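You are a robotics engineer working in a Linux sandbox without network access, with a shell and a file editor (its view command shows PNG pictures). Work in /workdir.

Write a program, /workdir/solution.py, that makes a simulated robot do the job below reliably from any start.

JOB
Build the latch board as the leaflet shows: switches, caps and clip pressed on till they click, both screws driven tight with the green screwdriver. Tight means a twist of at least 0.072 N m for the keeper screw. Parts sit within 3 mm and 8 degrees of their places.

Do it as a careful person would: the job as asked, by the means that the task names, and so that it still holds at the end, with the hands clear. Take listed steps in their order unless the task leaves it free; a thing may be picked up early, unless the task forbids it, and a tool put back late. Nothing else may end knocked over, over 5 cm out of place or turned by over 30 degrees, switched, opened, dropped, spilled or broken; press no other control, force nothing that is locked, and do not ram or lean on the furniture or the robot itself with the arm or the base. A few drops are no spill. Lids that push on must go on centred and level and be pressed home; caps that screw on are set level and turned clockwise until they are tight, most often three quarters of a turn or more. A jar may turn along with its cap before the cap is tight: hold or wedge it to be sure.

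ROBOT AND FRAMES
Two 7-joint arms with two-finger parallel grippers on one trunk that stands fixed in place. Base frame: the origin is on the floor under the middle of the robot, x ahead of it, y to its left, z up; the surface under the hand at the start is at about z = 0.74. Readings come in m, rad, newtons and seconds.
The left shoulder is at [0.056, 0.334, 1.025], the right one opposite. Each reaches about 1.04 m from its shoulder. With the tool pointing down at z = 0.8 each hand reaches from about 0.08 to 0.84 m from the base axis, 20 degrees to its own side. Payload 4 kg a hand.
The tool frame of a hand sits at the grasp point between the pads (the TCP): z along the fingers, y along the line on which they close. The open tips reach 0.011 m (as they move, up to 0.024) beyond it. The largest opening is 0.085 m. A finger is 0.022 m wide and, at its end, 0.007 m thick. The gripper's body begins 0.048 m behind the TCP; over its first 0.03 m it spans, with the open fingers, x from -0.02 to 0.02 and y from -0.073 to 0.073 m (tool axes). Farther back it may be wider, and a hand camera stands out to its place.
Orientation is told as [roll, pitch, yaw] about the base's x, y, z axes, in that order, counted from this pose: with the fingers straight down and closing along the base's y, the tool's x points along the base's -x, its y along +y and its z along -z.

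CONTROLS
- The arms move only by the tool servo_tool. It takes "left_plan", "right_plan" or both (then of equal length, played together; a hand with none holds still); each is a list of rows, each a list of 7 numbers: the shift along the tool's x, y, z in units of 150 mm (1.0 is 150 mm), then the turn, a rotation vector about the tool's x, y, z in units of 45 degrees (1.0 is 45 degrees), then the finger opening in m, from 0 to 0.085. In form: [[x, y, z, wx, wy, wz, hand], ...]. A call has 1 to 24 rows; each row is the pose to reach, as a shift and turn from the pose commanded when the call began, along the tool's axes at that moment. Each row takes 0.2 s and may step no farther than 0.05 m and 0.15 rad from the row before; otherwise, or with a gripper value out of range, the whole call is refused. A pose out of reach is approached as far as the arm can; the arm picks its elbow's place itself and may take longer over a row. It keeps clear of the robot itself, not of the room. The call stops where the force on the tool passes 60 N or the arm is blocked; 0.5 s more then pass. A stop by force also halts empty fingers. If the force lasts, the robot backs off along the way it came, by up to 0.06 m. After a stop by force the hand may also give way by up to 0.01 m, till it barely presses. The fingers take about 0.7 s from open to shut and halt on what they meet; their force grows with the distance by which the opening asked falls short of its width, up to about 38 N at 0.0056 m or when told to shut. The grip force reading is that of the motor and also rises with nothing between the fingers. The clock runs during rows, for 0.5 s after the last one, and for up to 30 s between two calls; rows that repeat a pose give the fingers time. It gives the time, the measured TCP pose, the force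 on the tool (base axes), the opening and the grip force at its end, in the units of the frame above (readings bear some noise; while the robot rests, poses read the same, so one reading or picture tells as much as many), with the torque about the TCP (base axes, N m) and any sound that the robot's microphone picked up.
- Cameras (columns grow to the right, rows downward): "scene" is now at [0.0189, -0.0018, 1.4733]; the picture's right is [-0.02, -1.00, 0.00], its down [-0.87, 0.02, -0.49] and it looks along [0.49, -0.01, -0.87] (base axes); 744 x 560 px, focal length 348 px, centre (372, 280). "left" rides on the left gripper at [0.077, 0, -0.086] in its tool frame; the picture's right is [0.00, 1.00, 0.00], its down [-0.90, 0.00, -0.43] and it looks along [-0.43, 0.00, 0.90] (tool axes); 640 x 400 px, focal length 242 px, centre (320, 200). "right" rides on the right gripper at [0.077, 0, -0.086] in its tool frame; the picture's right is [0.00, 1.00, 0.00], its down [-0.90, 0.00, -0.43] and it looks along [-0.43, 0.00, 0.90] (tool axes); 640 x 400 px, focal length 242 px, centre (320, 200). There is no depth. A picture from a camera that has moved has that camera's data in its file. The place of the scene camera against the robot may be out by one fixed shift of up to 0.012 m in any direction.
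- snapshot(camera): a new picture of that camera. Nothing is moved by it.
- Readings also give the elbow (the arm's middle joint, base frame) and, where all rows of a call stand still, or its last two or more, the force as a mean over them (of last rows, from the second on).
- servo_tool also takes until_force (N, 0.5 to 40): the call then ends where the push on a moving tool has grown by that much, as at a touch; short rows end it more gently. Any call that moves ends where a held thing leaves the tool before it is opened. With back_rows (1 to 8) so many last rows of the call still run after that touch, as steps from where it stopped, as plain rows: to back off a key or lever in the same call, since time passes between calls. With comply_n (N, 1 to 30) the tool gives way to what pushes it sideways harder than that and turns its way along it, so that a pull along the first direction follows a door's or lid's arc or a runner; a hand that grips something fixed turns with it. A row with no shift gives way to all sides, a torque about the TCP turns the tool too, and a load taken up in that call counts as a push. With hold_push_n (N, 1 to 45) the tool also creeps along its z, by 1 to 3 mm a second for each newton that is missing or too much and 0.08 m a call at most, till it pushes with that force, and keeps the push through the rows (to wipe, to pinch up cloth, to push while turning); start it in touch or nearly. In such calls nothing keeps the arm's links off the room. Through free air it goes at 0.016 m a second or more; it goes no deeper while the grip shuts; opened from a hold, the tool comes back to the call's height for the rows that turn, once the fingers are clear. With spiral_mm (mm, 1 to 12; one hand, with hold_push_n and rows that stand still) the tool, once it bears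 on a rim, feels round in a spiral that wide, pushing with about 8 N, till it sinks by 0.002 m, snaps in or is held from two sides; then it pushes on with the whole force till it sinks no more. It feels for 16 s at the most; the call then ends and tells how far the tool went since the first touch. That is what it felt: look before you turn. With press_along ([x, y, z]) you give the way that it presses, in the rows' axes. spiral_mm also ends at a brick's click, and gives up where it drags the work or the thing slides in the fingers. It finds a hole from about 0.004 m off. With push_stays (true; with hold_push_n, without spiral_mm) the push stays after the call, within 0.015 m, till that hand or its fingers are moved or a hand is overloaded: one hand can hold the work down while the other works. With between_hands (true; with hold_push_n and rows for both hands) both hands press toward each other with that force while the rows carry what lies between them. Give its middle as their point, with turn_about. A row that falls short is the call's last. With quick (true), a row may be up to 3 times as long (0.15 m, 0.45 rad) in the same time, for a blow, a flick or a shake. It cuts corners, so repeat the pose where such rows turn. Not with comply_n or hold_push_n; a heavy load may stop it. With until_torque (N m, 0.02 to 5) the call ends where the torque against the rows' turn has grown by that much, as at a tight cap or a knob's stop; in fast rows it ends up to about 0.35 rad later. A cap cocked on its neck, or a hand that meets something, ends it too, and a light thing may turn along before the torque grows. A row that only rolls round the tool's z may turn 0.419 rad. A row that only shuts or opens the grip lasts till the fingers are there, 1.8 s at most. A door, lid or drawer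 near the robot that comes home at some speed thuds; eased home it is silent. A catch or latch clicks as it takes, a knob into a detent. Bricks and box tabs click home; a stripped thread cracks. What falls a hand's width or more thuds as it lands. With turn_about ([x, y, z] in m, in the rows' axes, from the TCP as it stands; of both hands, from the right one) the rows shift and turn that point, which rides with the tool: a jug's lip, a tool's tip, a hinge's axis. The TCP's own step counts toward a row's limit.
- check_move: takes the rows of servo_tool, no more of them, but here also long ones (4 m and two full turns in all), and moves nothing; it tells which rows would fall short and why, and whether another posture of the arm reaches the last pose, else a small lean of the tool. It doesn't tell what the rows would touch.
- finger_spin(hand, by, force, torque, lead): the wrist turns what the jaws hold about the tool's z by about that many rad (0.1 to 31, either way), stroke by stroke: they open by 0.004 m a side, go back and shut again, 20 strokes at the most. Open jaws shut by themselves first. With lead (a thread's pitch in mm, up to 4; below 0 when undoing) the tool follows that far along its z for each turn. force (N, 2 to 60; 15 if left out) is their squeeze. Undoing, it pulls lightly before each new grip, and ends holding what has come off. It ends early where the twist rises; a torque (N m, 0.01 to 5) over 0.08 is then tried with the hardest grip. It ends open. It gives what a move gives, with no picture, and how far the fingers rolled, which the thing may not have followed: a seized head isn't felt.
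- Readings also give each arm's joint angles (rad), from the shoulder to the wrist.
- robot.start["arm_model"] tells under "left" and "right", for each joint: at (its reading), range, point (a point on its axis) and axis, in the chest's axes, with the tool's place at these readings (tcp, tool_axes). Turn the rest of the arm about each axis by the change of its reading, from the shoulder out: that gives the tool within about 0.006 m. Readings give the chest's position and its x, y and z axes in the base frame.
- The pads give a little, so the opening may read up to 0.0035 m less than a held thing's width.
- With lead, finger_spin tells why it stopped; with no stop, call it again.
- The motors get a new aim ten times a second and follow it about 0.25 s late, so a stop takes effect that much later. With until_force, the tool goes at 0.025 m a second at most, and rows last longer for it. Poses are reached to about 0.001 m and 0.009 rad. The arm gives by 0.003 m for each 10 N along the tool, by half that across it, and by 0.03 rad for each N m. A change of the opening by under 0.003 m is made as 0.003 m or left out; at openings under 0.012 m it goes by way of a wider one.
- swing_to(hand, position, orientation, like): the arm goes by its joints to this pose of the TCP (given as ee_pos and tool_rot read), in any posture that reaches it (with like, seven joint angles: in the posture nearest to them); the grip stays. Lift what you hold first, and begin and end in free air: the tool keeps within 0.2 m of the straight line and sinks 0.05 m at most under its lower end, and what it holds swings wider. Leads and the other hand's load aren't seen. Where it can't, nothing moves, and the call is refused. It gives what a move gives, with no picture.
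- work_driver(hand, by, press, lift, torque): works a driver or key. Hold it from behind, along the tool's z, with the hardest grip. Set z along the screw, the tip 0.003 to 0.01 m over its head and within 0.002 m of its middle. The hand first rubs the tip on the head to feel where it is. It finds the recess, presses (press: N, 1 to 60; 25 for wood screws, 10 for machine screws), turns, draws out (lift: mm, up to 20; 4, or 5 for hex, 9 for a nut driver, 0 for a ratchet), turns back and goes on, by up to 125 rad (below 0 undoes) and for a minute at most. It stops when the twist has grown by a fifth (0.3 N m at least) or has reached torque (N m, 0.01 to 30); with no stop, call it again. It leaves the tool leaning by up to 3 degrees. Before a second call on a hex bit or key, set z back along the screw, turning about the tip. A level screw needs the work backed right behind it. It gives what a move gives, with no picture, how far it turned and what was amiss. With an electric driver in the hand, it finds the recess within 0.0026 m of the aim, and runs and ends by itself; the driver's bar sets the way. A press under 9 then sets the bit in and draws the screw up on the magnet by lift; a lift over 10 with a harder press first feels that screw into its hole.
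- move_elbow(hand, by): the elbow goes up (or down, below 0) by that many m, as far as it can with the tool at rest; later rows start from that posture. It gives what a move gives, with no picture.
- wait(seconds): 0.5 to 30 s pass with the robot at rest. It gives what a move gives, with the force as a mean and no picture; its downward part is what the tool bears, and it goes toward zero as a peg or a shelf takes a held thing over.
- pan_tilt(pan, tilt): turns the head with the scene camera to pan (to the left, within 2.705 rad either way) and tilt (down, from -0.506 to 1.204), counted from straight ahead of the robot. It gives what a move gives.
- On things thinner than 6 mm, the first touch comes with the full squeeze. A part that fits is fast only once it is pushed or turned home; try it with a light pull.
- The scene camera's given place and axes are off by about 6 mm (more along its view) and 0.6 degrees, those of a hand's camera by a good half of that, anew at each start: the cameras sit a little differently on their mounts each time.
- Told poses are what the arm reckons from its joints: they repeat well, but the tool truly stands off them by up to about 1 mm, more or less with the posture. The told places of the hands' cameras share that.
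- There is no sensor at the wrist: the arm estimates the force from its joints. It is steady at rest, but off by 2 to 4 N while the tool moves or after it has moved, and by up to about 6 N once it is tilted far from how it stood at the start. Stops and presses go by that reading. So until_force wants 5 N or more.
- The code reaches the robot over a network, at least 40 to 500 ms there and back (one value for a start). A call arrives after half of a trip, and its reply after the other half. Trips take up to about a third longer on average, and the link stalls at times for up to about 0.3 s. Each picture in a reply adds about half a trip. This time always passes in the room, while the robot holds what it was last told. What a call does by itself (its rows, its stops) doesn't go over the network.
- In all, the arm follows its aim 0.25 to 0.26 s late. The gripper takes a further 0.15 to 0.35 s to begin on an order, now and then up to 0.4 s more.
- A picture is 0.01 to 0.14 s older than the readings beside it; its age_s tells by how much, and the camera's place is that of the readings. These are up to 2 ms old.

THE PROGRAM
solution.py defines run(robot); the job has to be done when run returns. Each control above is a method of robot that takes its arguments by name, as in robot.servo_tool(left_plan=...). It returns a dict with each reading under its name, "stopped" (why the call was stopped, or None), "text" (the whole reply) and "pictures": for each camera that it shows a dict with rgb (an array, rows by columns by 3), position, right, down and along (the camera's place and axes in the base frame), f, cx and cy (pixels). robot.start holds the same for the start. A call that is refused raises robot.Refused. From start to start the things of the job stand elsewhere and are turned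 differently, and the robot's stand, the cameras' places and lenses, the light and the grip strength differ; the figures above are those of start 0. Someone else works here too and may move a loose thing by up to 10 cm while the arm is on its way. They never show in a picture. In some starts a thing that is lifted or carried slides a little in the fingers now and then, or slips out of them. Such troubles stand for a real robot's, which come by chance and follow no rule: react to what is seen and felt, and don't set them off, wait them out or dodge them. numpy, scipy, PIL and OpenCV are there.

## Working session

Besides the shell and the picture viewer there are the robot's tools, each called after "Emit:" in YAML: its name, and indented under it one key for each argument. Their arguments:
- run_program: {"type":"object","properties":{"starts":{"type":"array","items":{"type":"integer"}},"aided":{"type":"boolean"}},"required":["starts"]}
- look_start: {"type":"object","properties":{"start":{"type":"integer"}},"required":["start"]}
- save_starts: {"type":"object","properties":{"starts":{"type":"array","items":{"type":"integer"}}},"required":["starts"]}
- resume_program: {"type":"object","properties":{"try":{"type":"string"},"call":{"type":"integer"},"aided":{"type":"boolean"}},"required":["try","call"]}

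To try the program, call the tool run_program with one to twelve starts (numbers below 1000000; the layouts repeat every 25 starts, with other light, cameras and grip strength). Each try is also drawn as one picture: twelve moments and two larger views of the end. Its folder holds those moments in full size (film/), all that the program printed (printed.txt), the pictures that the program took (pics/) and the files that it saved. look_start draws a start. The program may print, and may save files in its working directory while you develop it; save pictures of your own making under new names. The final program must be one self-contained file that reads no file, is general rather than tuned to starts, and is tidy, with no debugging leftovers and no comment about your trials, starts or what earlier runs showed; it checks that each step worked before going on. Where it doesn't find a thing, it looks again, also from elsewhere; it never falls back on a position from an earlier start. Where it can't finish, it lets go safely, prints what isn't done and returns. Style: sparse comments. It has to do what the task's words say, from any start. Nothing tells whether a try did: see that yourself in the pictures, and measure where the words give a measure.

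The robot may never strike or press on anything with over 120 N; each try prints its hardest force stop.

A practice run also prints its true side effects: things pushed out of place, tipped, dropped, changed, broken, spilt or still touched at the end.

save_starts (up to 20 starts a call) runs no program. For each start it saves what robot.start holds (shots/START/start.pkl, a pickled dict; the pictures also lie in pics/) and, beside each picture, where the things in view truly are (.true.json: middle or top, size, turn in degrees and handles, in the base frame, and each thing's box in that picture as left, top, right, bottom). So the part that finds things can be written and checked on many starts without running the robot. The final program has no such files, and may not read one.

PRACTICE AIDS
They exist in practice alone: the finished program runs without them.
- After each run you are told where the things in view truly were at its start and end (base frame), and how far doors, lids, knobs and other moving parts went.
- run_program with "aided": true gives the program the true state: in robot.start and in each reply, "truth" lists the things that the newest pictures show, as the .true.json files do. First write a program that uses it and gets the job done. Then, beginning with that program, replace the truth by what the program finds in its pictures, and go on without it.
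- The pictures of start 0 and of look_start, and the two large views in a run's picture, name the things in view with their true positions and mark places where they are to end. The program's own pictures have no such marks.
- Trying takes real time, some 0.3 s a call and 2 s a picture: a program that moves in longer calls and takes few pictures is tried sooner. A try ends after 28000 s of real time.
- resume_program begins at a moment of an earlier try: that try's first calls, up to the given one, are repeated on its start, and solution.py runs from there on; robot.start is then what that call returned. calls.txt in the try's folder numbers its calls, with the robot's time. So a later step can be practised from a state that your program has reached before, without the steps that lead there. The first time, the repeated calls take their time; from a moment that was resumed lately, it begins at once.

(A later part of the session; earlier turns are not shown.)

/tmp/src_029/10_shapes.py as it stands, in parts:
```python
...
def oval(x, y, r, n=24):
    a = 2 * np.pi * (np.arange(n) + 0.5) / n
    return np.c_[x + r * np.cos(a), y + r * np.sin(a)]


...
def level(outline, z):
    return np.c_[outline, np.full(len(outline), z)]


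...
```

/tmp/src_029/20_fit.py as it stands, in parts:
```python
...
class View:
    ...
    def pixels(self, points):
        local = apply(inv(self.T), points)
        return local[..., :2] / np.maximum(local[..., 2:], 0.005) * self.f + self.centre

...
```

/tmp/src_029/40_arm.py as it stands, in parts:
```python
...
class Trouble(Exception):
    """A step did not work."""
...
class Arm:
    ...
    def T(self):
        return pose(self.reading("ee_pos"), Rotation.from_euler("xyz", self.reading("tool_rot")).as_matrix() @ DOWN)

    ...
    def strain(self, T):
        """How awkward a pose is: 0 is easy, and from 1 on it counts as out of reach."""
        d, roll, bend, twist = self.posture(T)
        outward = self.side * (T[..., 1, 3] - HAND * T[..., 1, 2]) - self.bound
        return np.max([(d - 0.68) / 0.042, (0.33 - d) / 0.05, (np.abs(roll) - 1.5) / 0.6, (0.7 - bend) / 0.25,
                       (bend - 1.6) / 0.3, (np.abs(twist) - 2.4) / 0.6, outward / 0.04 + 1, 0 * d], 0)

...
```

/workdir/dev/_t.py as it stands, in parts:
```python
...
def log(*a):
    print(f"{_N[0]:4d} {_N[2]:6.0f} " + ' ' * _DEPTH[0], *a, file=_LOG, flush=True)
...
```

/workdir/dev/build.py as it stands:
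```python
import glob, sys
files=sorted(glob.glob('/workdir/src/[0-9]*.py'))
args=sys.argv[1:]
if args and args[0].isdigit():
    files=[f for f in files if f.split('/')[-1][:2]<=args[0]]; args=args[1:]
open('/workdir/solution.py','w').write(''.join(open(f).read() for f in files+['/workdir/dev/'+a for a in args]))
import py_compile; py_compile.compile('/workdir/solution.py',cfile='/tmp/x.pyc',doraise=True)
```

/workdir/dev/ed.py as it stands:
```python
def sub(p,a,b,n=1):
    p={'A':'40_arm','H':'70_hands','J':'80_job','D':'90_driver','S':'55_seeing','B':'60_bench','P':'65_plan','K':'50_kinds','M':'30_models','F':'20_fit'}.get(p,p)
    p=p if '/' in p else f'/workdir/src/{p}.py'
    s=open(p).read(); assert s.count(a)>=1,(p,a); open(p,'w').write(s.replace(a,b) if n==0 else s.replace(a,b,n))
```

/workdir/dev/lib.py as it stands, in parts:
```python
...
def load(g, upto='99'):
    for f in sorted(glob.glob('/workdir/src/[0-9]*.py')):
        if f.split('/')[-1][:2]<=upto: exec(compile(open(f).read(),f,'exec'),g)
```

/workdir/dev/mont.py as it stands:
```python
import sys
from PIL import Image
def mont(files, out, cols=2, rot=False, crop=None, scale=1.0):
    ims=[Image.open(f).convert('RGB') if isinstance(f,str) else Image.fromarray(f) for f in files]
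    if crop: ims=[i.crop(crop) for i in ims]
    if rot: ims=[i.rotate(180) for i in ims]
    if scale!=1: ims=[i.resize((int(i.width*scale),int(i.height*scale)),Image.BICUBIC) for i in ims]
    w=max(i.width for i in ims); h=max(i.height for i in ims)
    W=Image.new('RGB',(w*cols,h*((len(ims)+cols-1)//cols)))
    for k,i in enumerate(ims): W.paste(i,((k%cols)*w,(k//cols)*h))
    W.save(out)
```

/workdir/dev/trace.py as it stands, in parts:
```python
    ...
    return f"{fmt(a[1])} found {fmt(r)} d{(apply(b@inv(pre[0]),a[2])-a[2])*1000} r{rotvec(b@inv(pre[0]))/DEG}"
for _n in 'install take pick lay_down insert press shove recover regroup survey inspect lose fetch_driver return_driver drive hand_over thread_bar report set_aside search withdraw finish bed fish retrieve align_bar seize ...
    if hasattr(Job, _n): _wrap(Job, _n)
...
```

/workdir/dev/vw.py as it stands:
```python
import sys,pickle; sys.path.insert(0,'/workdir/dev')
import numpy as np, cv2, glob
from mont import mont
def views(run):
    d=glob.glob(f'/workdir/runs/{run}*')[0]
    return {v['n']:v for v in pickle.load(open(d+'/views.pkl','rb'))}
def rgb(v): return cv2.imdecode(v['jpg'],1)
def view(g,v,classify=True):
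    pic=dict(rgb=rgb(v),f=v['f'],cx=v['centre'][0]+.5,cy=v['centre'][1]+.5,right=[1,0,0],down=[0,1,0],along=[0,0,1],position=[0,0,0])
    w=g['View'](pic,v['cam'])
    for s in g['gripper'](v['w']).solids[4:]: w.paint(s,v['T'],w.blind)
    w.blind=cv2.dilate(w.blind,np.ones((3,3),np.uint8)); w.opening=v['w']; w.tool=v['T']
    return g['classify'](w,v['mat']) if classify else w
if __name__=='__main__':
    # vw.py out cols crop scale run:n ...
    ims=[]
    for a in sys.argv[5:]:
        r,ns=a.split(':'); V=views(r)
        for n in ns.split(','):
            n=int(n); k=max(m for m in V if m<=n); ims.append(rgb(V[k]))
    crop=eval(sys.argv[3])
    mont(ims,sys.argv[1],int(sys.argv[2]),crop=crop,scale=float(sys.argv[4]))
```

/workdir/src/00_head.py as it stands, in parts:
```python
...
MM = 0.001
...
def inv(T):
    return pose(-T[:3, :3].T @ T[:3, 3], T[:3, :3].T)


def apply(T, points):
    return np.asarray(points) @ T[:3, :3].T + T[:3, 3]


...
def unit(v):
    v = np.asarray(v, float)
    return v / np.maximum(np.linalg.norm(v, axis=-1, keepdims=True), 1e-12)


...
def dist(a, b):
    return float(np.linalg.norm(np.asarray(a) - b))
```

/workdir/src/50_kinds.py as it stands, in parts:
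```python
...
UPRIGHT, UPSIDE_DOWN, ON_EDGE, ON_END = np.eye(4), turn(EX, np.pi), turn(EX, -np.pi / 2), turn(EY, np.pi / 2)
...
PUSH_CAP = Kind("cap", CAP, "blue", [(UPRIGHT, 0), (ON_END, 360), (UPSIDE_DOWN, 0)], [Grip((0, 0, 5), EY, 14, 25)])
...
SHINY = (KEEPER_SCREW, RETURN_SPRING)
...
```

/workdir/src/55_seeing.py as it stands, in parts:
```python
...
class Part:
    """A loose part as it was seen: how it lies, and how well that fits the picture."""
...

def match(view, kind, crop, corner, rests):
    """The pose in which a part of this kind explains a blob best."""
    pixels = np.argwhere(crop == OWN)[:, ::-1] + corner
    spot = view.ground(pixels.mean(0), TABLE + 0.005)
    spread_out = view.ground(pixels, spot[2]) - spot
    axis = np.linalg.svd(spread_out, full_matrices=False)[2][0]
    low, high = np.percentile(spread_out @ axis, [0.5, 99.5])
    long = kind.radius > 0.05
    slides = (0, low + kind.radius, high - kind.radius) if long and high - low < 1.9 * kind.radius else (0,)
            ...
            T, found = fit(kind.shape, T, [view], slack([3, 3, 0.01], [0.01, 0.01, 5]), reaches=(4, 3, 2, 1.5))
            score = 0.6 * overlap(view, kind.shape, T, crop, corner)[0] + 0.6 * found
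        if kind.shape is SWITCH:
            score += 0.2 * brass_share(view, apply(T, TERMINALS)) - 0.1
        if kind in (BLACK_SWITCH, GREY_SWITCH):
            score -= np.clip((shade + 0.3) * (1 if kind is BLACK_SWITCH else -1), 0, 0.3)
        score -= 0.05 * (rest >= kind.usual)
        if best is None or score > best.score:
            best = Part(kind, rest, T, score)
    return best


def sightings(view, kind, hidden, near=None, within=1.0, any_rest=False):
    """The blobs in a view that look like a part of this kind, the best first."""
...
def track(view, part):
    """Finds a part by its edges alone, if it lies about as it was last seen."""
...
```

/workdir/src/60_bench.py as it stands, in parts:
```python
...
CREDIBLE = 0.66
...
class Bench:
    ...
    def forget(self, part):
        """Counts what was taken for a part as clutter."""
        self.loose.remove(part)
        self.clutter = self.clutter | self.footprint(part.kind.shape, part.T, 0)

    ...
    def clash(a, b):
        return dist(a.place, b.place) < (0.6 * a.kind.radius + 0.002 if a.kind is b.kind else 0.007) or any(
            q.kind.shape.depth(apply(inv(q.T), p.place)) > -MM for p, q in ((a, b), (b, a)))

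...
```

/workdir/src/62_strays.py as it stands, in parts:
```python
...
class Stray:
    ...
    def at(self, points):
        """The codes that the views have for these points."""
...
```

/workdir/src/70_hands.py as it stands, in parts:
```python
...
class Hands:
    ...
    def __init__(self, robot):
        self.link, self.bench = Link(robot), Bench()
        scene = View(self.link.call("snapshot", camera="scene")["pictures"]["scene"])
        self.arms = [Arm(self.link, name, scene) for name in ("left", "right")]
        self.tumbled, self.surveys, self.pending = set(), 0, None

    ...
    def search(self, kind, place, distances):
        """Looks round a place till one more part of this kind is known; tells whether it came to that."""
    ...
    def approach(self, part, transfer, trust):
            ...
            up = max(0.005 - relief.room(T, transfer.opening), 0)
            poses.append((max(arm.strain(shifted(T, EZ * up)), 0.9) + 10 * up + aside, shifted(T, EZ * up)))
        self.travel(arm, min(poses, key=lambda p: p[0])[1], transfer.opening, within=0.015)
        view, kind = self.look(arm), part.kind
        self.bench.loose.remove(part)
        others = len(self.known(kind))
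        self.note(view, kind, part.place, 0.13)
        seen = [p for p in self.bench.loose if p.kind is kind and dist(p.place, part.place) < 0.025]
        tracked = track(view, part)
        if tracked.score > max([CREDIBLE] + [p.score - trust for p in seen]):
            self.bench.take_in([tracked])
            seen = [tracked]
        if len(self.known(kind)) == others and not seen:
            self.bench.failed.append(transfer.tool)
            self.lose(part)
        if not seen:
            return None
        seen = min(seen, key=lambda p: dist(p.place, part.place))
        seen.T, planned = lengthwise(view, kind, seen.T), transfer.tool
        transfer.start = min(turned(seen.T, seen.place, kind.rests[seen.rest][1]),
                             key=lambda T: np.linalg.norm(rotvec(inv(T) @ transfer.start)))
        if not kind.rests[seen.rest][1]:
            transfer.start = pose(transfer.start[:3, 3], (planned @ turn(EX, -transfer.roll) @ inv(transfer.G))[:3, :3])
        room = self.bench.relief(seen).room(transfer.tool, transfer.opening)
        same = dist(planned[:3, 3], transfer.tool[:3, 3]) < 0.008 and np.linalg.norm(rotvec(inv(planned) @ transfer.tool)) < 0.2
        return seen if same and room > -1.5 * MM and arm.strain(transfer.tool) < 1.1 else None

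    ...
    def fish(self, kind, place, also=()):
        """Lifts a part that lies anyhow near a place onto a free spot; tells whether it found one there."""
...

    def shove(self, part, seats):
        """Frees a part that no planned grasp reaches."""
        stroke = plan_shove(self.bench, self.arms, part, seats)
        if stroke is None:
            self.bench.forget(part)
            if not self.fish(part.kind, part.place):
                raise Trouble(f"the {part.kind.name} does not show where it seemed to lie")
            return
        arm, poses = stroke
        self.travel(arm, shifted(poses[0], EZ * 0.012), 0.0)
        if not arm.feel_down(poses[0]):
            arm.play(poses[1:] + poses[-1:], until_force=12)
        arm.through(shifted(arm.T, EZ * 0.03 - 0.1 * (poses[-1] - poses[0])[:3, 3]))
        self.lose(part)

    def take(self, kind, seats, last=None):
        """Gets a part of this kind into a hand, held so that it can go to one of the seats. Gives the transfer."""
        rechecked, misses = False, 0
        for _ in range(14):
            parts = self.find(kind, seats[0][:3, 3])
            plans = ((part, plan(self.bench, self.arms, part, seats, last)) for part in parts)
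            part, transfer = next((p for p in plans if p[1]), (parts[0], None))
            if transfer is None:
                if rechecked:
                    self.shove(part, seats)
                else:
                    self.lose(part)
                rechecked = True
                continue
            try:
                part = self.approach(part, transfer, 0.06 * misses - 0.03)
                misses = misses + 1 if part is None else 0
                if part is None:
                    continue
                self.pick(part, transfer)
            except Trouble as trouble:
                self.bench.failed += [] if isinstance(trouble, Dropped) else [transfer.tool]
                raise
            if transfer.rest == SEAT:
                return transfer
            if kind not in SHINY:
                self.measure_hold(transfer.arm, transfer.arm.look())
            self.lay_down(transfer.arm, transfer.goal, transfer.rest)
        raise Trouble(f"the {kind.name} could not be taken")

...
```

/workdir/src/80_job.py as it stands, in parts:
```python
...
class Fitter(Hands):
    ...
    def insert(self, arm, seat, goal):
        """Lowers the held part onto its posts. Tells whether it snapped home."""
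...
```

```bash
cd /workdir/runs/033_start76; grep -v -E "^\s*[0-9]+\s+[0-9]+\s+(\. |inspect|= inspect|= measure_board|= measure_hold|pick|search|recover|!! take|= search|= retrieve|take|= take)" log.txt | awk '$1>953' | cut -c1-150 | head -120; cd /workdir; python dev/vw.py /tmp/a.png 3 "(120,60,520,360)" 1 033_start76:820,822,824,836,877,896
```

```text
 955   2031   = approach <spring r0 [ 489.2 -153.5] yaw-87 s1.00>
 960   2038    truth in hand [-0.2  0.5 -1.4] tilt 167
 965   2048  DROPPED spring [-76.1  22.8  46.1] [('return spring', array([-60.2,  21.9,   5.7]), 121)]
 965   2048   retrieve  spring [664.8 -54.1 740. ]
 969   2056    fish  spring [664.8 -54.1 740. ] ()
 979   2081     = hull 94 mid [663.1 -77.7 754.5] size [ 6.5 15.2  8.7] low 750.8
 987   2097     = hull 5475 mid [669.2 -71.7 757.4] size [25. 35. 27.] low 751.0
 987   2097     = pose [670.  -70.8 753.7] tilt 16 err [ 6.  -0.8 -1.3] true tilt 121
 987   2097     = plan_pinch (L [670.  -70.2 778.5][111.9 120.2 -19.7] 0.0338)
 994   2125     set_aside  L
 994   2125      lay_down  L [405.   78.  744.9][  0.   0. 135.] 0 0.02
 995   2131      !! lay_down Dropped the spring slipped out
 995   2131     !! set_aside Dropped the spring slipped out
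 995   2131    !! fish Dropped the spring slipped out
 995   2131   !! retrieve Dropped the spring slipped out
 995   2131  !! recover Dropped the spring slipped out
 995   2131   retrieve  spring [485.8  29.2 740. ]
1000   2143    fish  spring [485.8  29.2 740. ] ()
1009   2162     = hull 295 mid [494.4  41.1 753.7] size [13.  10.8 26. ] low 742.2
1019   2187     = hull 2745 mid [494.2  40.6 754. ] size [12. 13. 30.] low 741.0
1019   2187     = pose [493.9  41.  751.4] tilt 93 err [-1.1 -1.   0.4] true tilt 90
1019   2187     = plan_pinch (L [493.9  41.  774.1][159.8  82.9   0. ] 0.0198)
1023   2204     set_aside  L
1023   2204      lay_down  L [405.   78.  744.9][  0.   0. 180.] 0 0.02
1029   2218      lose  <spring r0 [405.  78.] yaw180 s0.00>
1037   2238    = fish True
1046   2258    survey 
1072   2297   = find (<spring r0 [399.8  79.9] yaw170 s0.93>)
1072   2297   = plan <T R w10/22 lean0 roll0 st0.0 ->-1 g[ 0.   0.  20.4]>
1074   2320   = approach None
1074   2320   = find (<spring r0 [407.7  77. ] yaw-12 s0.77>)
1074   2320   = plan <T R w10/22 lean0 roll0 st0.0 ->-1 g[ 0.   0.  20.4]>
1076   2322   = approach <spring r0 [407.9  77.3] yaw-9 s0.73>
1080   2329   !! pick Dropped the spring slipped out
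1080   2329   retrieve  spring [407.4  78.  740. ]
1082   2332   = find (<spring r0 [360.3  84.1] yaw-10 s0.75>)
1082   2332   = plan <T R w10/22 lean0 roll0 st0.0 ->-1 g[ 0.   0.  20.4]>
1084   2336   = approach <spring r0 [360.9  84.7] yaw-9 s0.95>
1089   2343    truth in hand [-0.5  1.2 -1. ] tilt 16
1089   2343  set_aside  R
1089   2343   lay_down  R [402.   75.  744.9][0. 0. 0.] 0 0.02
1094   2351   lose  <spring r0 [402.  75.] yaw0 s0.95>
1099   2362   = find (<screw r0 [ 715.2 -383.6] yaw140 s0.88>)
1099   2362   = plan <T R w8/20 lean1 roll0 st0.0 ->-1 g[-6.5  0.  20.9]>
1102   2372   = approach <screw r0 [ 716.  -385.1] yaw137 s0.90>
1107   2379    truth in hand [-0.6  0.9 -0.7] tilt 81
1111   2386  DROPPED screw [-101.1  -75.5   51.7] [('keeper screw', array([-114.9,  -81.2,   -7. ]), 81), ('keeper screw', array([-133.2,  -25.3,   -3
1111   2386   retrieve  screw [567.6 -28.8 740. ]
1114   2394   = find (<screw r0 [402.9  76.7] yaw-175 s0.88>)
1114   2394   = plan <T L w8/20 lean1 roll0 st0.4 ->-1 g[-6.5  0.  20.9]>
1116   2398   = approach <screw r0 [405.2  77.5] yaw-173 s0.67>
1125   2413  DROPPED screw [ 67.4 -70.2  51.2] []
1125   2413   retrieve  screw [ 572.1 -197.3  740. ]
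1131   2433   = find (<screw r0 [ 553.4 -144.1] yaw-41 s0.79>)
1131   2433   = plan <T R w8/20 lean1 roll0 st0.0 ->0 g[-0.   0.  20.8]>
1134   2442   = approach None
1134   2442   = find (<screw r0 [ 555.8 -145.9] yaw-40 s0.72>)
1134   2442   = plan <T R w8/20 lean6 roll0 st0.0 ->0 g[-6.   0.  21.1]>
1136   2444   = approach <screw r0 [ 552.4 -145.2] yaw-39 s0.75>
1140   2452   lay_down  R [409.1  73.9 744.3][ 31.7  76.5 -37.1] 0
1145   2460   = find (<screw r0 [404.9  78.1] yaw-45 s0.75>)
1145   2460   = plan <T L w8/20 lean1 roll0 st0.1 ->-1 g[-6.5  0.  20.9]>
1148   2469   = approach <screw r0 [407.4  80.9] yaw-45 s0.76>
1153   2477  set_aside  L
1153   2477   lay_down  L [409.1  73.9 744.3][ 31.7  76.5 -37.1] 0 0.02
1158   2484   lose  <screw r0 [404.9  78.1] yaw-45 s0.76>
1160   2488   = find (<cam lever r0 [639.6  52.8] yaw-19 s1.02> <cam lever r0 [561.5 175.8] yaw80 s0.96>)
1160   2488   = plan <T R w41/53 lean5 roll0 st0.0 ->-1 g[ 0.   0.  19.9]>
1163   2501   = approach <cam lever r0 [638.9  52.7] yaw-19 s0.94>
1168   2508    truth in hand [ 0.2  0.3 -0.9] tilt 0
1172   2514  DROPPED cam lever [-113.1  -77.    49.1] [('cam lever', array([-108.9,  -76.2,   -6.1]), 180)]
1172   2514   retrieve  cam lever [566.1 -16.8 740. ]
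1174   2517   = find (<cam lever r0 [560.8 175.4] yaw80 s0.93>)
1174   2517   = plan <T L w41/53 lean10 roll0 st0.0 ->-1 g[ 4.   0.  20.1]>
1177   2527   = approach <cam lever r0 [561.7 176. ] yaw80 s0.99>
1182   2535    truth in hand [-0.  -0.8 -0.5] tilt 0
1185   2538  DROPPED cam lever [-306.3  -81.8   42.6] [('cam lever', array([-324.8, -103.1,   -5.9]), 180)]
1185   2538   retrieve  cam lever [562.2 176.4 740. ]
1187   2541   = find (<cam lever r1 [540.7 195.3] yaw93 s0.88>)
1187   2541   = plan <T L w41/53 lean0 roll0 st0.0 ->1 g[ 0.  0. 19.]>
1190   2549   = approach <cam lever r1 [540.6 194.8] yaw93 s0.93>
1195   2556     truth in hand [ 1.1  0.3 -0.3] tilt 180
1195   2556   lay_down  L [353.3   2.8 748.8][ 90.  155.9   0. ] 1
1196   2559   !! lay_down Dropped the cam lever slipped out
1197   2560   retrieve  cam lever [363.5  -6.8 740. ]
1199   2563   = find (<cam lever r0 [287.  -32.9] yaw108 s0.94>)
1199   2563   = plan <T R w41/53 lean10 roll0 st0.0 ->-1 g[ 4.   0.  20.1]>
1202   2572   = approach <cam lever r0 [286.5 -33.3] yaw109 s1.04>
1207   2580    truth in hand [ 0.2 -0.2 -0.4] tilt 0
1207   2580  set_aside  R
1207   2580   lay_down  R [370.1   5.1 740. ][ 0.  0. 75.] 0 0.02
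1212   2588   lose  <cam lever r0 [363.  -6.] yaw75 s1.04>
1215   2597  finish 
1216   2601  end
```

View /tmp/a.png

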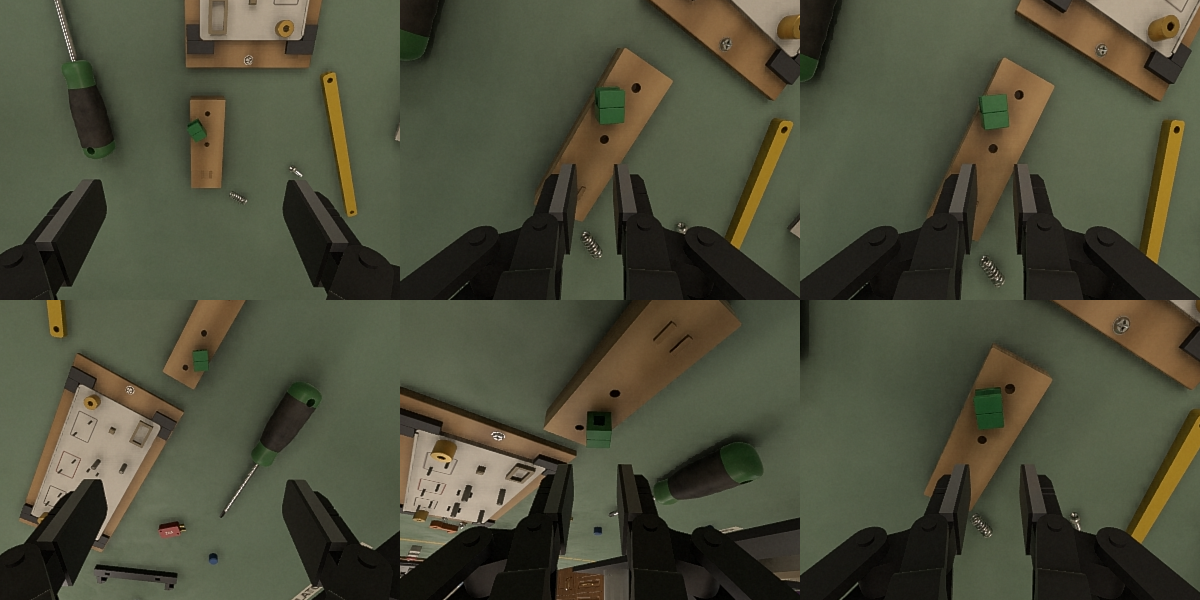

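```bash
cd /workdir; cat > /tmp/e.py <<'EOF'
import sys; sys.path.insert(0,'/workdir/dev')
from ed import sub
sub('S','''def match(view, kind, crop, corner, rests):''','''def faced(view, part):
    """Turns the reading of a cap end for end if its dark hole shows, or fails to show, against it."""
    sight = unit(apply(inv(part.T), view.eye))[2]
    if part.kind is not PUSH_CAP or abs(sight) < 0.3:
        return part
    ring, core = (view.pixels(apply(part.T, level(oval(0, 0, r, 12), 10 * (sight > 0)) * MM)) for r in (5, 1.2))
    ring, core = (np.median(ndimage.map_coordinates(view.shade, uv.T[::-1], order=1)) for uv in (ring, core))
    if (ring - core > 0.3) == (sight < 0):
        return part
    return Part(PUSH_CAP, 2 - part.rest, part.T @ at(0, 0, 10) @ UPSIDE_DOWN, part.score)


def match(view, kind, crop, corner, rests):''')
sub('S','''            best = Part(kind, rest, T, score)
    return best''','''            best = Part(kind, rest, T, score)
    return faced(view, best) if best and len(rests) > 1 else best''')
sub('H','''        tracked = track(view, part)
        if tracked.score > max([CREDIBLE] + [p.score - trust for p in seen]):''','''        tracked = faced(view, track(view, part)) if kind in self.tumbled else track(view, part)
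        rivals = [p for p in self.bench.loose if p.kind in SHINY and self.bench.clash(p, tracked)] if kind in SHINY else []
        if tracked.score > max([CREDIBLE] + [p.score - trust for p in seen + rivals]):''')
sub('H','''        return seen if same and room > -1.5 * MM and arm.strain(transfer.tool) < 1.1 else None''','''        return seen if same and seen.rest == part.rest and room > -1.5 * MM and arm.strain(transfer.tool) < 1.1 else None''')
sub('H','''        if stroke is None:
            self.bench.forget(part)
            if not self.fish(part.kind, part.place):
                raise Trouble(f"the {part.kind.name} does not show where it seemed to lie")
            return
''','''        if stroke is None:
            return self.dislodge(part)
''')
sub('H','''    def shove(self, part, seats):''','''    def dislodge(self, part):
        """Fishes up a part that does not lie as it seems to."""
        self.bench.forget(part)
        if not self.fish(part.kind, part.place):
            raise Trouble(f"the {part.kind.name} does not show where it seemed to lie")

    def shove(self, part, seats):''')
sub('H','''            if transfer is None:
                if rechecked:''','''            if misses > 4 or self.fumbles > 1:
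                misses = self.fumbles = 0
                self.dislodge(part)
                continue
            if transfer is None:
                if rechecked:''')
sub('H','''            except Trouble as trouble:
                self.bench.failed += [] if isinstance(trouble, Dropped) else [transfer.tool]
                raise
''','''            except Dropped:
                raise
            except Trouble:
                self.bench.failed.append(transfer.tool)
                self.fumbles += 1
                raise
            self.fumbles = 0
''')
sub('H','self.tumbled, self.surveys, self.pending = set(), 0, None','self.tumbled, self.surveys, self.fumbles, self.pending = set(), 0, 0, None')
sub('/workdir/dev/trace.py',"fish retrieve","fish retrieve dislodge")
EOF
python /tmp/e.py; python dev/build.py; grep -n "def level" -A4 src/10_shapes.py; cat > /tmp/t.py <<'EOF'
import sys; sys.path.insert(0,'/workdir/dev')
from lib import load; load(globals())
from vw import views, view as mk
V=views('033_start76'); res=[]
for n,d in V.items():
    if n<43 or n>750 or d['load'] or not d['truth']: continue
    caps=[t for t in d['truth'] if 'push cap' in t['name'] and 'centre' in t and t['centre'][2]<0.749]
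    if not caps: continue
    v=mk(globals(),d)
    for p in sightings(v,PUSH_CAP,np.zeros(v.blind.shape,bool),any_rest=True):
        t=min(caps,key=lambda t:dist(t['centre'],p.place))
        if dist(t['centre'],p.place)<0.008 and p.score>CREDIBLE:
            ok=p.rest==round(t['tilt']/90)
            res.append((dist(v.eye,p.place)<0.2,ok))
            if not ok: print(n,p.rest,t['tilt'],'%.2f d%.0f'%(p.score,dist(v.eye,p.place)*1000))
res=np.array(res); print('near',res[res[:,0],1].mean(),res[:,0].sum(),'far',res[~res[:,0],1].mean(),(~res[:,0]).sum())
EOF
OMP_NUM_THREADS=1 python /tmp/t.py
```

```text
64:def level(outline, z):
65-    return np.c_[outline, np.full(len(outline), z)]
66-
67-
68-def prism(outline, z0, z1, edges=True):Traceback (most recent call last):
  File "/tmp/t.py", line 9, in <module>
    v=mk(globals(),d)
  File "/workdir/dev/vw.py", line 13, in view
    return g['classify'](w,v['mat']) if classify else w
           ~~~~~~~~~~~~~^^^^^^^^^^^^
  File "/workdir/src/55_seeing.py", line 42, in classify
    colour = colour - mat_colour(view, mat, (0.06, 0.05)).astype(np.float32)
                      ~~~~~~~~~~^^^^^^^^^^^^^^^^^^^^^^^^^
  File "/workdir/src/55_seeing.py", line 16, in mat_colour
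    near = np.linalg.norm(colour - guess, axis=1) < radius
                          ~~~~~~~^~~~~~~
TypeError: unsupported operand type(s) for -: 'float' and 'NoneType'
```

```bash
cd /workdir; sed -i 's/n<43/n<=43/' /tmp/t.py; OMP_NUM_THREADS=1 python /tmp/t.py
```

```text
375 1 0 0.70 d167
417 1 0 0.72 d276
420 1 0 0.67 d248
425 1 0 0.70 d247
429 1 0 0.67 d254
451 1 0 0.68 d343
490 1 0 0.74 d294
493 1 0 0.76 d244
500 1 0 0.68 d261
527 1 0 0.68 d311
543 1 0 0.75 d287
543 1 0 0.73 d340
549 1 0 0.69 d287
556 1 0 0.72 d235
558 1 0 0.73 d258
684 1 0 0.70 d324
688 1 0 0.71 d384
690 1 0 0.78 d258
715 1 0 0.78 d306
749 1 0 0.71 d313
near 0.9824561403508771 57 far 0.7121212121212122 66
```

```bash
cd /workdir; python dev/build.py trace.py
```

```text
(no output)
```

Emit:
run_program:
  starts: [50,53,59,60,61]
  aided: true

```text
start 50: the program ran to its end; ended at 1236 s after 644 calls; force stops 0; side effects: none; picture: runs/034_start50/film.png
truly, at the start (base frame, m): cam lever middle [0.417, 0.224, 0.744], turned -12.0 degrees; cam lever middle [0.852, 0.365, 0.744], turned 9.0 degrees; latch slide middle [0.542, 0.4, 0.744], turned -166.0 degrees; return spring middle [0.716, -0.169, 0.745], turned 4.0 degrees; keeper bar middle [0.787, -0.095, 0.744], turned 89.0 degrees; black microswitch middle [0.759, 0.267, 0.745], turned -128.0 degrees; red microswitch middle [0.682, 0.264, 0.745], turned 154.0 degrees; grey microswitch middle [0.617, 0.299, 0.745], turned -178.0 degrees; push cap middle [0.745, -0.017, 0.745], turned 166.0 degrees; push cap middle [0.608, 0.245, 0.745], turned 118.0 degrees; push cap middle [0.541, 0.039, 0.745], turned 137.0 degrees; push cap middle [0.508, 0.3, 0.745], turned 147.0 degrees; wire clip middle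 [0.753, -0.236, 0.747], turned 153.0 degrees; keeper screw middle [0.472, 0.086, 0.743], turned 158.0 degrees; keeper screw middle [0.528, 0.093, 0.743], turned 16.0 degrees; green screwdriver middle [0.428, -0.023, 0.755], turned 93.0 degrees
truly, at the end (base frame, m): cam lever middle [0.647, 0.119, 0.754], turned -89.0 degrees; cam lever middle [0.647, 0.059, 0.754], turned -89.0 degrees; latch slide middle [0.604, 0.069, 0.754], turned -91.0 degrees; return spring middle [0.612, -0.014, 0.755], turned 90.0 degrees; keeper bar middle [0.673, 0.069, 0.765], turned -91.0 degrees; push cap middle [0.613, 0.115, 0.765], turned -65.0 degrees; push cap middle [0.613, 0.035, 0.765], turned -162.0 degrees; wire clip middle [0.643, -0.002, 0.759], turned 90.0 degrees; two keycap middle [0.545, 0.484, 0.746], turned -87.0 degrees; start keycap middle [0.545, 0.542, 0.746], turned -94.0 degrees; zero keycap middle [0.603, 0.484, 0.746], turned -89.0 degrees; nine keycap middle [0.603, 0.542, 0.746], turned -96.0 degrees; four keycap middle [0.603, 0.6, 0.746], turned -80.0 degrees; six keycap middle [0.661, 0.484, 0.746], turned -91.0 degrees; one keycap middle [0.661, 0.542, 0.746], turned -98.0 degrees; stop keycap middle [0.661, 0.6, 0.746], turned -82.0 degrees
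trouble: the screwdriver does not show where the hand should hold it

start 53: the program ran to its end; ended at 1355 s after 693 calls; force stops 0; side effects: none; picture: runs/034_start53/film.png
truly, at the start (base frame, m): cam lever middle [0.624, 0.275, 0.744], turned 178.0 degrees; cam lever middle [0.725, 0.313, 0.744], turned 80.0 degrees; latch slide middle [0.499, 0.361, 0.744], turned 53.0 degrees; return spring middle [0.555, -0.061, 0.745], turned -20.0 degrees; keeper bar middle [0.667, -0.249, 0.744], turned -93.0 degrees; black microswitch middle [0.759, 0.222, 0.745], turned -101.0 degrees; red microswitch middle [0.518, 0.148, 0.745], turned -2.0 degrees; grey microswitch middle [0.756, 0.15, 0.745], turned -75.0 degrees; push cap middle [0.477, 0.197, 0.745], turned 97.0 degrees; push cap middle [0.543, 0.202, 0.745], turned 30.0 degrees; push cap middle [0.646, 0.232, 0.745], turned 143.0 degrees; push cap middle [0.717, 0.255, 0.745], turned 169.0 degrees; wire clip middle [0.72, -0.26, 0.747], turned -73.0 degrees; keeper screw middle [0.48, -0.023, 0.743], turned -150.0 degrees; green screwdriver middle [0.389, -0.006, 0.755], turned 102.0 degrees; screw rest middle [0.605, -0.145, 0.749], turned -90.0 degrees
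truly, at the end (base frame, m): cam lever middle [0.648, 0.118, 0.754], turned -90.0 degrees; cam lever middle [0.648, 0.058, 0.754], turned -91.0 degrees; latch slide middle [0.605, 0.069, 0.754], turned -90.0 degrees; return spring middle [0.613, -0.015, 0.755], turned 90.0 degrees; keeper bar middle [0.673, 0.069, 0.765], turned 90.0 degrees; black microswitch middle [0.672, 0.124, 0.755], turned -90.0 degrees; red microswitch middle [0.672, 0.066, 0.755], turned -90.0 degrees; grey microswitch middle [0.672, 0.008, 0.755], turned -90.0 degrees; push cap middle [0.614, 0.115, 0.765], turned 60.0 degrees; push cap middle [0.643, 0.046, 0.765], turned -107.0 degrees; push cap middle [0.613, 0.035, 0.765], turned 98.0 degrees; wire clip middle [0.643, -0.002, 0.759], turned 90.0 degrees; two keycap middle [0.545, 0.484, 0.746], turned -87.0 degrees; start keycap middle [0.545, 0.542, 0.746], turned -94.0 degrees; seven keycap middle [0.545, 0.6, 0.746], turned -101.0 degrees; zero keycap middle [0.603, 0.484, 0.746], turned -89.0 degrees
trouble: the clip slipped out
trouble: the screwdriver slipped out

start 59: the program ran to its end; ended at 1276 s after 598 calls; force stops 0; side effects: none; picture: runs/034_start59/film.png
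truly, at the start (base frame, m): cam lever middle [0.531, 0.015, 0.744], turned -25.0 degrees; cam lever middle [0.733, 0.18, 0.744], turned 5.0 degrees; latch slide middle [0.536, 0.204, 0.744], turned 85.0 degrees; return spring middle [0.679, -0.3, 0.745], turned 12.0 degrees; keeper bar middle [0.739, -0.211, 0.744], turned -86.0 degrees; black microswitch middle [0.458, 0.01, 0.745], turned 127.0 degrees; red microswitch middle [0.538, 0.306, 0.745], turned -180.0 degrees; grey microswitch middle [0.766, 0.072, 0.745], turned -130.0 degrees; push cap middle [0.75, 0.133, 0.745], turned -5.0 degrees; push cap middle [0.685, 0.167, 0.745], turned -107.0 degrees; push cap middle [0.489, -0.251, 0.745], turned -50.0 degrees; push cap middle [0.588, -0.349, 0.745], turned 139.0 degrees; wire clip middle [0.418, 0.173, 0.747], turned 24.0 degrees; keeper screw middle [0.532, -0.253, 0.743], turned 22.0 degrees; keeper screw middle [0.529, -0.028, 0.743], turned 154.0 degrees; green screwdriver middle [0.398, -0.148, 0.755], turned 80.0 degrees
truly, at the end (base frame, m): cam lever middle [0.647, 0.019, 0.754], turned -92.0 degrees; cam lever middle [0.647, -0.041, 0.754], turned -90.0 degrees; latch slide middle [0.604, -0.029, 0.754], turned -90.0 degrees; return spring middle [0.613, -0.114, 0.755], turned 90.0 degrees; keeper bar middle [0.673, -0.03, 0.765], turned -91.0 degrees; black microswitch middle [0.672, 0.024, 0.755], turned -90.0 degrees; red microswitch middle [0.672, -0.034, 0.755], turned -90.0 degrees; grey microswitch middle [0.672, -0.092, 0.755], turned -90.0 degrees; push cap middle [0.643, -0.054, 0.765], turned -111.0 degrees; push cap middle [0.643, 0.006, 0.765], turned 87.0 degrees; push cap middle [0.613, 0.016, 0.765], turned 165.0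 degrees; push cap middle [0.613, -0.064, 0.765], turned 113.0 degrees; wire clip middle [0.643, -0.102, 0.759], turned 90.0 degrees; keeper screw middle [0.673, -0.124, 0.763], turned -150.0 degrees; start keycap middle [0.545, 0.442, 0.746], turned -94.0 degrees; seven keycap middle [0.545, 0.5, 0.746], turned -101.0 degrees
trouble: the latch slide slid in the fingers
trouble: the latch slide slid in the fingers

start 60: the program ran to its end; ended at 1396 s after 717 calls; force stops 0; side effects: none; picture: runs/034_start60/film.png
truly, at the start (base frame, m): cam lever middle [0.426, 0.29, 0.744], turned 150.0 degrees; cam lever middle [0.557, 0.301, 0.744], turned 48.0 degrees; latch slide middle [0.682, 0.177, 0.744], turned 140.0 degrees; return spring middle [0.694, -0.169, 0.745], turned -4.0 degrees; keeper bar middle [0.742, -0.115, 0.744], turned 84.0 degrees; black microswitch middle [0.794, 0.27, 0.745], turned 108.0 degrees; red microswitch middle [0.586, 0.228, 0.745], turned -113.0 degrees; grey microswitch middle [0.821, 0.199, 0.745], turned -123.0 degrees; push cap middle [0.515, 0.216, 0.745], turned 161.0 degrees; push cap middle [0.527, 0.07, 0.745], turned -163.0 degrees; push cap middle [0.596, 0.165, 0.745], turned 87.0 degrees; wire clip middle [0.531, -0.243, 0.747], turned 91.0 degrees; keeper screw middle [0.786, -0.108, 0.743], turned -37.0 degrees; keeper screw middle [0.417, -0.047, 0.743], turned 104.0 degrees; two keycap middle [0.545, 0.384, 0.746], turned -87.0 degrees; zero keycap middle [0.603, 0.384, 0.746], turned -89.0 degrees
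truly, at the end (base frame, m): cam lever middle [0.647, -0.041, 0.754], turned -88.0 degrees; cam lever middle [0.648, 0.018, 0.754], turned -92.0 degrees; latch slide middle [0.604, -0.031, 0.754], turned -90.0 degrees; keeper bar middle [0.673, -0.03, 0.765], turned 89.0 degrees; wire clip middle [0.643, -0.102, 0.759], turned 90.0 degrees; start keycap middle [0.545, 0.442, 0.746], turned -94.0 degrees; green screwdriver middle [0.476, -0.269, 0.755], turned 96.0 degrees; seven keycap middle [0.545, 0.5, 0.746], turned -101.0 degrees; two keycap middle [0.545, 0.384, 0.746], turned -87.0 degrees; nine keycap middle [0.603, 0.442, 0.746], turned -96.0 degrees; four keycap middle [0.603, 0.5, 0.746], turned -80.0 degrees; zero keycap middle [0.603, 0.384, 0.746], turned -89.0 degrees; one keycap middle [0.661, 0.442, 0.746], turned -98.0 degrees; stop keycap middle [0.661, 0.5, 0.746], turned -82.0 degrees; six keycap middle [0.661, 0.384, 0.746], turned -91.0 degrees; screw rest middle [0.605, -0.245, 0.749], turned -90.0 degrees

start 61: the program ran to its end; ended at 1266 s after 622 calls; force stops 0; side effects: none; picture: runs/034_start61/film.png
truly, at the start (base frame, m): cam lever middle [0.473, -0.029, 0.744], turned -83.0 degrees; cam lever middle [0.564, 0.035, 0.744], turned 151.0 degrees; latch slide middle [0.416, 0.037, 0.744], turned 92.0 degrees; return spring middle [0.542, -0.196, 0.745], turned 163.0 degrees; keeper bar middle [0.735, -0.356, 0.744], turned 87.0 degrees; black microswitch middle [0.75, -0.165, 0.745], turned 13.0 degrees; red microswitch middle [0.803, 0.184, 0.745], turned -100.0 degrees; grey microswitch middle [0.77, -0.101, 0.745], turned 18.0 degrees; push cap middle [0.513, -0.071, 0.745], turned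 -58.0 degrees; push cap middle [0.68, 0.078, 0.745], turned -36.0 degrees; push cap middle [0.529, 0.095, 0.745], turned -97.0 degrees; push cap middle [0.664, -0.36, 0.745], turned -160.0 degrees; wire clip middle [0.549, -0.024, 0.747], turned -90.0 degrees; keeper screw middle [0.521, -0.006, 0.743], turned 17.0 degrees; keeper screw middle [0.579, -0.459, 0.744], turned 164.0 degrees; two keycap middle [0.545, 0.284, 0.746], turned -87.0 degrees
truly, at the end (base frame, m): cam lever middle [0.647, -0.142, 0.754], turned -91.0 degrees; cam lever middle [0.647, -0.082, 0.754], turned -91.0 degrees; latch slide middle [0.604, -0.13, 0.754], turned -90.0 degrees; return spring middle [0.613, -0.214, 0.755], turned 90.0 degrees; keeper bar middle [0.673, -0.131, 0.765], turned -91.0 degrees; black microswitch middle [0.672, -0.076, 0.755], turned -91.0 degrees; red microswitch middle [0.672, -0.134, 0.755], turned -90.0 degrees; grey microswitch middle [0.672, -0.192, 0.755], turned -90.0 degrees; push cap middle [0.643, -0.094, 0.765], turned -72.0 degrees; push cap middle [0.613, -0.085, 0.765], turned -90.0 degrees; push cap middle [0.613, -0.165, 0.765], turned 157.0 degrees; push cap middle [0.643, -0.154, 0.765], turned 122.0 degrees; wire clip middle [0.643, -0.202, 0.759], turned -90.0 degrees; keeper screw middle [0.674, -0.036, 0.763], turned 32.0 degrees; green screwdriver middle [0.371, -0.237, 0.755], turned 86.0 degrees; seven keycap middle [0.545, 0.4, 0.746], turned -101.0 degrees
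```

```bash
cd /workdir; cat > dev/fin.py <<'EOF'
import sys,glob,pickle,re,numpy as np
for d in sorted(glob.glob(f'/workdir/runs/{sys.argv[1]}*')):
    print('==',d.split('/')[-1])
    L=open(d+'/log.txt').read().split('\n')
    print(' snaps',sum('heard: snap' in l for l in L),'| reports',[' '.join(l.split()[3:]) for l in L if ' report ' in l and 'True' in l], '| n strokes',sum(' report ' in l for l in L))
    for l in L:
        if re.search(r'!! (install|drive|return_driver|recover)|heard: (?!snap)|shove |dislodge |fish |regroup|survey',l) and not l.startswith('   1 '): print('  ',' '.join(l.split())[:60]+' '+' '.join(re.findall(r'heard: [^|]*',l))[:80] if 'heard' in l else '   '+' '.join(l.split())[:150])
    V=pickle.load(open(d+'/views.pkl','rb')); last={}
    for v in V:
        for t in v['truth'] or []:
            if 'centre' in t and ('screw' in t['name'] and 'rest' not in t['name']): last[t['name'],round(t['centre'][1]/0.03) if 'driver' not in t['name'] else 0]=(v['n'],t['centre'],t.get('turn'))
    print(' ',[(k[0][:7],x[0],[round(c*1000) for c in x[1]]) for k,x in last.items() if 'driver' in k[0] or 0.76<x[1][2]<0.77 and x[0]>V[-1]['n']-200])
EOF
python dev/fin.py 034
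```

```text
== 034_start50
 snaps 8 | reports ['6 [ 0.9 0.4 -7.4] True', '9 [-0.2 0.2 -5.9] True'] | n strokes 18
      3 5 regroup L
      437 779 !! drive Trouble the screwdriver does not show where the hand should hold it
  [('green s', 642, [425, -24, 755]), ('keeper ', 488, [672, 165, 764]), ('keeper ', 633, [673, 164, 763]), ('keeper ', 642, [673, -24, 763])]
== 034_start53
 snaps 8 | reports ['9 [ 1. -1.4 -4.6] True', '9 [-0.5 0.7 -6.3] True'] | n strokes 18
      255 438 !! install Dropped the clip slipped out
      544 1031 !! drive Dropped the screwdriver slipped out
  [('keeper ', 691, [673, -24, 763]), ('green s', 691, [386, -6, 755]), ('keeper ', 565, [672, 165, 763]), ('keeper ', 682, [674, 164, 763])]
== 034_start59
 snaps 8 | reports ['9 [-1.5 1. -7.6] True', '9 [-0.3 -0.3 -8.7] True'] | n strokes 18
      144 256 !! install Trouble the latch slide slid in the fingers
      161 298 !! install Trouble the latch slide slid in the fingers
  [('green s', 597, [401, -145, 755]), ('keeper ', 578, [673, 64, 763]), ('keeper ', 597, [673, -124, 763])]
== 034_start60
 snaps 8 | reports ['10 [ 0.3 -0.7 -7.1] True', '9 [ 0.1 0. -6.5] True'] | n strokes 19
      125 199 survey
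      335 590 shove <spring r0 [ 694.6 -168.7] yaw4 s0.95> ..
      341 602 shove <spring r0 [ 672.9 -173. ] yaw-5 s0.79> ..
  [('keeper ', 686, [673, -124, 763]), ('green s', 716, [476, -269, 755]), ('keeper ', 679, [674, 64, 763])]
== 034_start61
 snaps 8 | reports ['10 [ 0.3 1.6 -7.5] True', '10 [ -0.9 -1.1 -10.2] True'] | n strokes 20
      108 193 survey
  [('green s', 621, [371, -237, 755]), ('keeper ', 621, [674, -36, 763]), ('keeper ', 621, [673, -224, 763])]
```

```bash
cd /workdir/runs; awk '$1>=415 && $1<=462' 034_start50/log.txt | cut -c1-190; echo; awk '$1>=536 && $1<=585' 034_start53/log.txt | grep -v inspect | cut -c1-190
```

```text
 415    728   . l 11 {'hold_push_n': 10, 'until_torque': 0.3} [665.1 159.1 931. ] F [-1.2 -0.1  9.3] Mz0.09 w28.9 
 415    728   report  1 [ 0.6  0.1 -1.2] False
 419    736      truth in hand [-0.2  3.4  2.8] tilt 86
 419    736    = measure_board (pic419) found 0.632 d[-0.4  0.6 -0.1] r[ 0.  -0.   0.1]
 419    736   = line_up tip [ -9.1   1.3 152.9] head [672.4 165.3 778.6]
 422    740   . l 8 {'until_force': 5} [666.6 172.3 931.1] F [ 0.5 -1.  -0.3] Mz0.03 w28.9 stopped in row 5 (left hand): FORCE
 423    746   . l 24 {'hold_push_n': 10, 'until_torque': 0.3} [677.6 156.8 930.5] F [-1.4 -1.2  9.1] Mz0.11 w28.9 
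 424    749   . l 11 {'hold_push_n': 10, 'until_torque': 0.3} [664.8 159.4 930.4] F [-1.6 -0.9  9.7] Mz0.22 w28.9 
 424    749   report  2 [ 0.1 -0.5 -1.1] False
 428    757      truth in hand [-0.8  3.6  2.2] tilt 86
 428    757    = measure_board (pic428) found 0.616 d[ 0.   0.1 -0.1] r[ 0. -0. -0.]
 428    757   = line_up tip [ -9.1   1.5 153.2] head [672.5 165.4 778.5]
 431    762   . l 8 {'until_force': 5} [666.3 172.5 930.6] F [ 0.6  0.1 -0.6] Mz0.07 w28.9 stopped in row 6 (left hand): FORCE
 432    768   . l 24 {'hold_push_n': 10, 'until_torque': 0.3} [677.5 156.9 929.9] F [-1.7 -1.2 10.1] Mz0.19 w28.9 
 433    771   . l 11 {'hold_push_n': 10, 'until_torque': 0.3} [665.  158.6 929.8] F [-1.1  0.4  8.8] Mz0.13 w28.9 
 433    771   report  3 [-0.4 -0.5 -1.9] False
 437    779      truth in hand [5.9 3.4 2.2] tilt 86
 437    779    = measure_board (pic437) found 0.621 d[-0.2  0.2 -0.1] r[ 0. -0.  0.]
 437    779   !! line_up Trouble the screwdriver does not show where the hand should hold it
 437    779  !! drive Trouble the screwdriver does not show where the hand should hold it
 437    779  recover  the screwdriver does not show where the hand should hold it
 437    779  drive  <screw -94,30>
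 437    779   fetch_driver  L
 449    801    = true_up found 0.487 tip [  2.4   0.9 155.4] d[11.5 -0.6  2.1] r[0.1 3.7 0. ]
 457    819     truth in hand [ 1.   3.9 -0.3] tilt 86
 460    826     truth in hand [0.7 4.1 0.3] tilt 87
 460    826   = measure_board (pic457 pic460) found 0.574 d[ 0.2 -0.9  0.4] r[-0.   0.  -0.1]
 460    826   = measure_board (pic457 pic460) found 0.584 d[0.  0.  0.2] r[-0.  0.  0.]
 460    826   = measure_board (pic460) found 0.636 d[-0.1  0.8 -0.1] r[ 0.  -0.   0.1]
 460    826   = measure_board (pic460) found 0.641 d[-0.  -0.  -0.1] r[ 0. -0.  0.]
 461    826      truth in hand [0.7 4.1 0.3] tilt 87
 461    826    = measure_board (pic461) found 0.632 d[ 0.1 -1.1  0.1] r[-0.  0. -0.]
 461    826   = line_up tip [  2.4   0.6 154.5] head [672.6 164.4 779. ]

 544   1031     . l 9  [500.4  30.2 891.4] F [-0.9 -1.8  1.6] Mz0.16 w0.0 stopped in row 7 (left hand): the held thing left the tool
 544   1031    !! true_up Dropped the screwdriver slipped out
 544   1031   !! fetch_driver Dropped the screwdriver slipped out
 544   1031  !! drive Dropped the screwdriver slipped out
 544   1031  recover  the screwdriver slipped out
 544   1031   retrieve  screwdriver [500.9  -5.5 740. ]
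 544   1031    search  screwdriver [500.9  -5.5 740. ] (0.26 0.2)
 548   1043    = search True
 548   1043   = retrieve True
 548   1043  drive  <screw 94,30>
 548   1043   fetch_driver  L
 548   1043    take  screwdriver ([500.   0. 860.][ 35.2  35.2 -84.9]) R
 548   1043     = find (<screwdriver r0 [468.9  -7.7] yaw-79 s0.82>)
 548   1043     = plan <T R w25/37 lean9 roll0 st0.2 ->-1 g[ 0.   0.  13.2]>
 550   1046     = approach <screwdriver r0 [468.7  -6.5] yaw-79 s0.75>
 550   1046     pick  <screwdriver r0 [468.7  -6.5] yaw-79 s0.75> <T R w25/37 lean9 roll0 st0.1 ->-1 g[ 0.   0.  13.2]>
 552   1051      . r 5 {'until_force': 6} [466.6   3.5 763.5] F [0.3 1.1 4.1] Mz0.20 w37.5 
 554   1054    = take <T R w25/37 lean9 roll0 st0.1 ->-1 g[ 0.   0.  13.2]>
 555   1054      truth in hand [-0.1 -0.7 -3. ] tilt 0
 555   1054    = measure_hold pic555 ok True d[-0.4 -0.4  1.7] r[ 0.  -0.2  0.1]
 555   1054    hand_over  R
 559   1062        truth in hand [ 1.  -0.3 -4.4] tilt 41
 559   1062     = measure_driver found 0.532 tip [112.8  -0.2   3.9] d[0.1 0.1 0.8] r[-0.  0.  0.]
 560   1067     . l 18 {'until_force': 10} [499.6  34.  893. ] F [ 0.1 -0.4  1.5] Mz0.18 w54.9 
 560   1067     seize  L 8
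 562   1070     = seize [0. 0. 0.][0. 0. 0.]
 565   1074        truth in hand [0.5 4.4 1.4] tilt 41
 566   1074     = measure_driver found 0.553 tip [ -0.5   2.4 156. ] d[-0.1  2.4  0.8] r[-1.  -0.  -0.1]
 572   1083    = true_up found 0.462 tip [ -0.5   2.8 157.9] d[-0.1  0.4  1.9] r[-0.1 -0.  -0. ]
 582   1102     truth in hand [ 0.8  4.7 -1.4] tilt 89
 585   1109     truth in hand [-0.3  3.  -1. ] tilt 83
 585   1109   = measure_board (pic582 pic585) found 0.65 d[ 0.4 -1.  -0. ] r[ 0.  -0.  -0.1]
 585   1109   = measure_board (pic582 pic585) found 0.644 d[-0.  0. -0.] r[ 0. -0. -0.]
 585   1109   = measure_board (pic585) found 0.739 d[0.1 0.9 0.2] r[0.  0.  0.1]
 585   1109   = measure_board (pic585) found 0.736 d[0.  0.1 0.2] r[0. 0. 0.]
```

```bash
cd /workdir; cat dev/trace.py dev/r3.py > dev/_t.py; python dev/build.py _t.py
```

```text
(no output)
```

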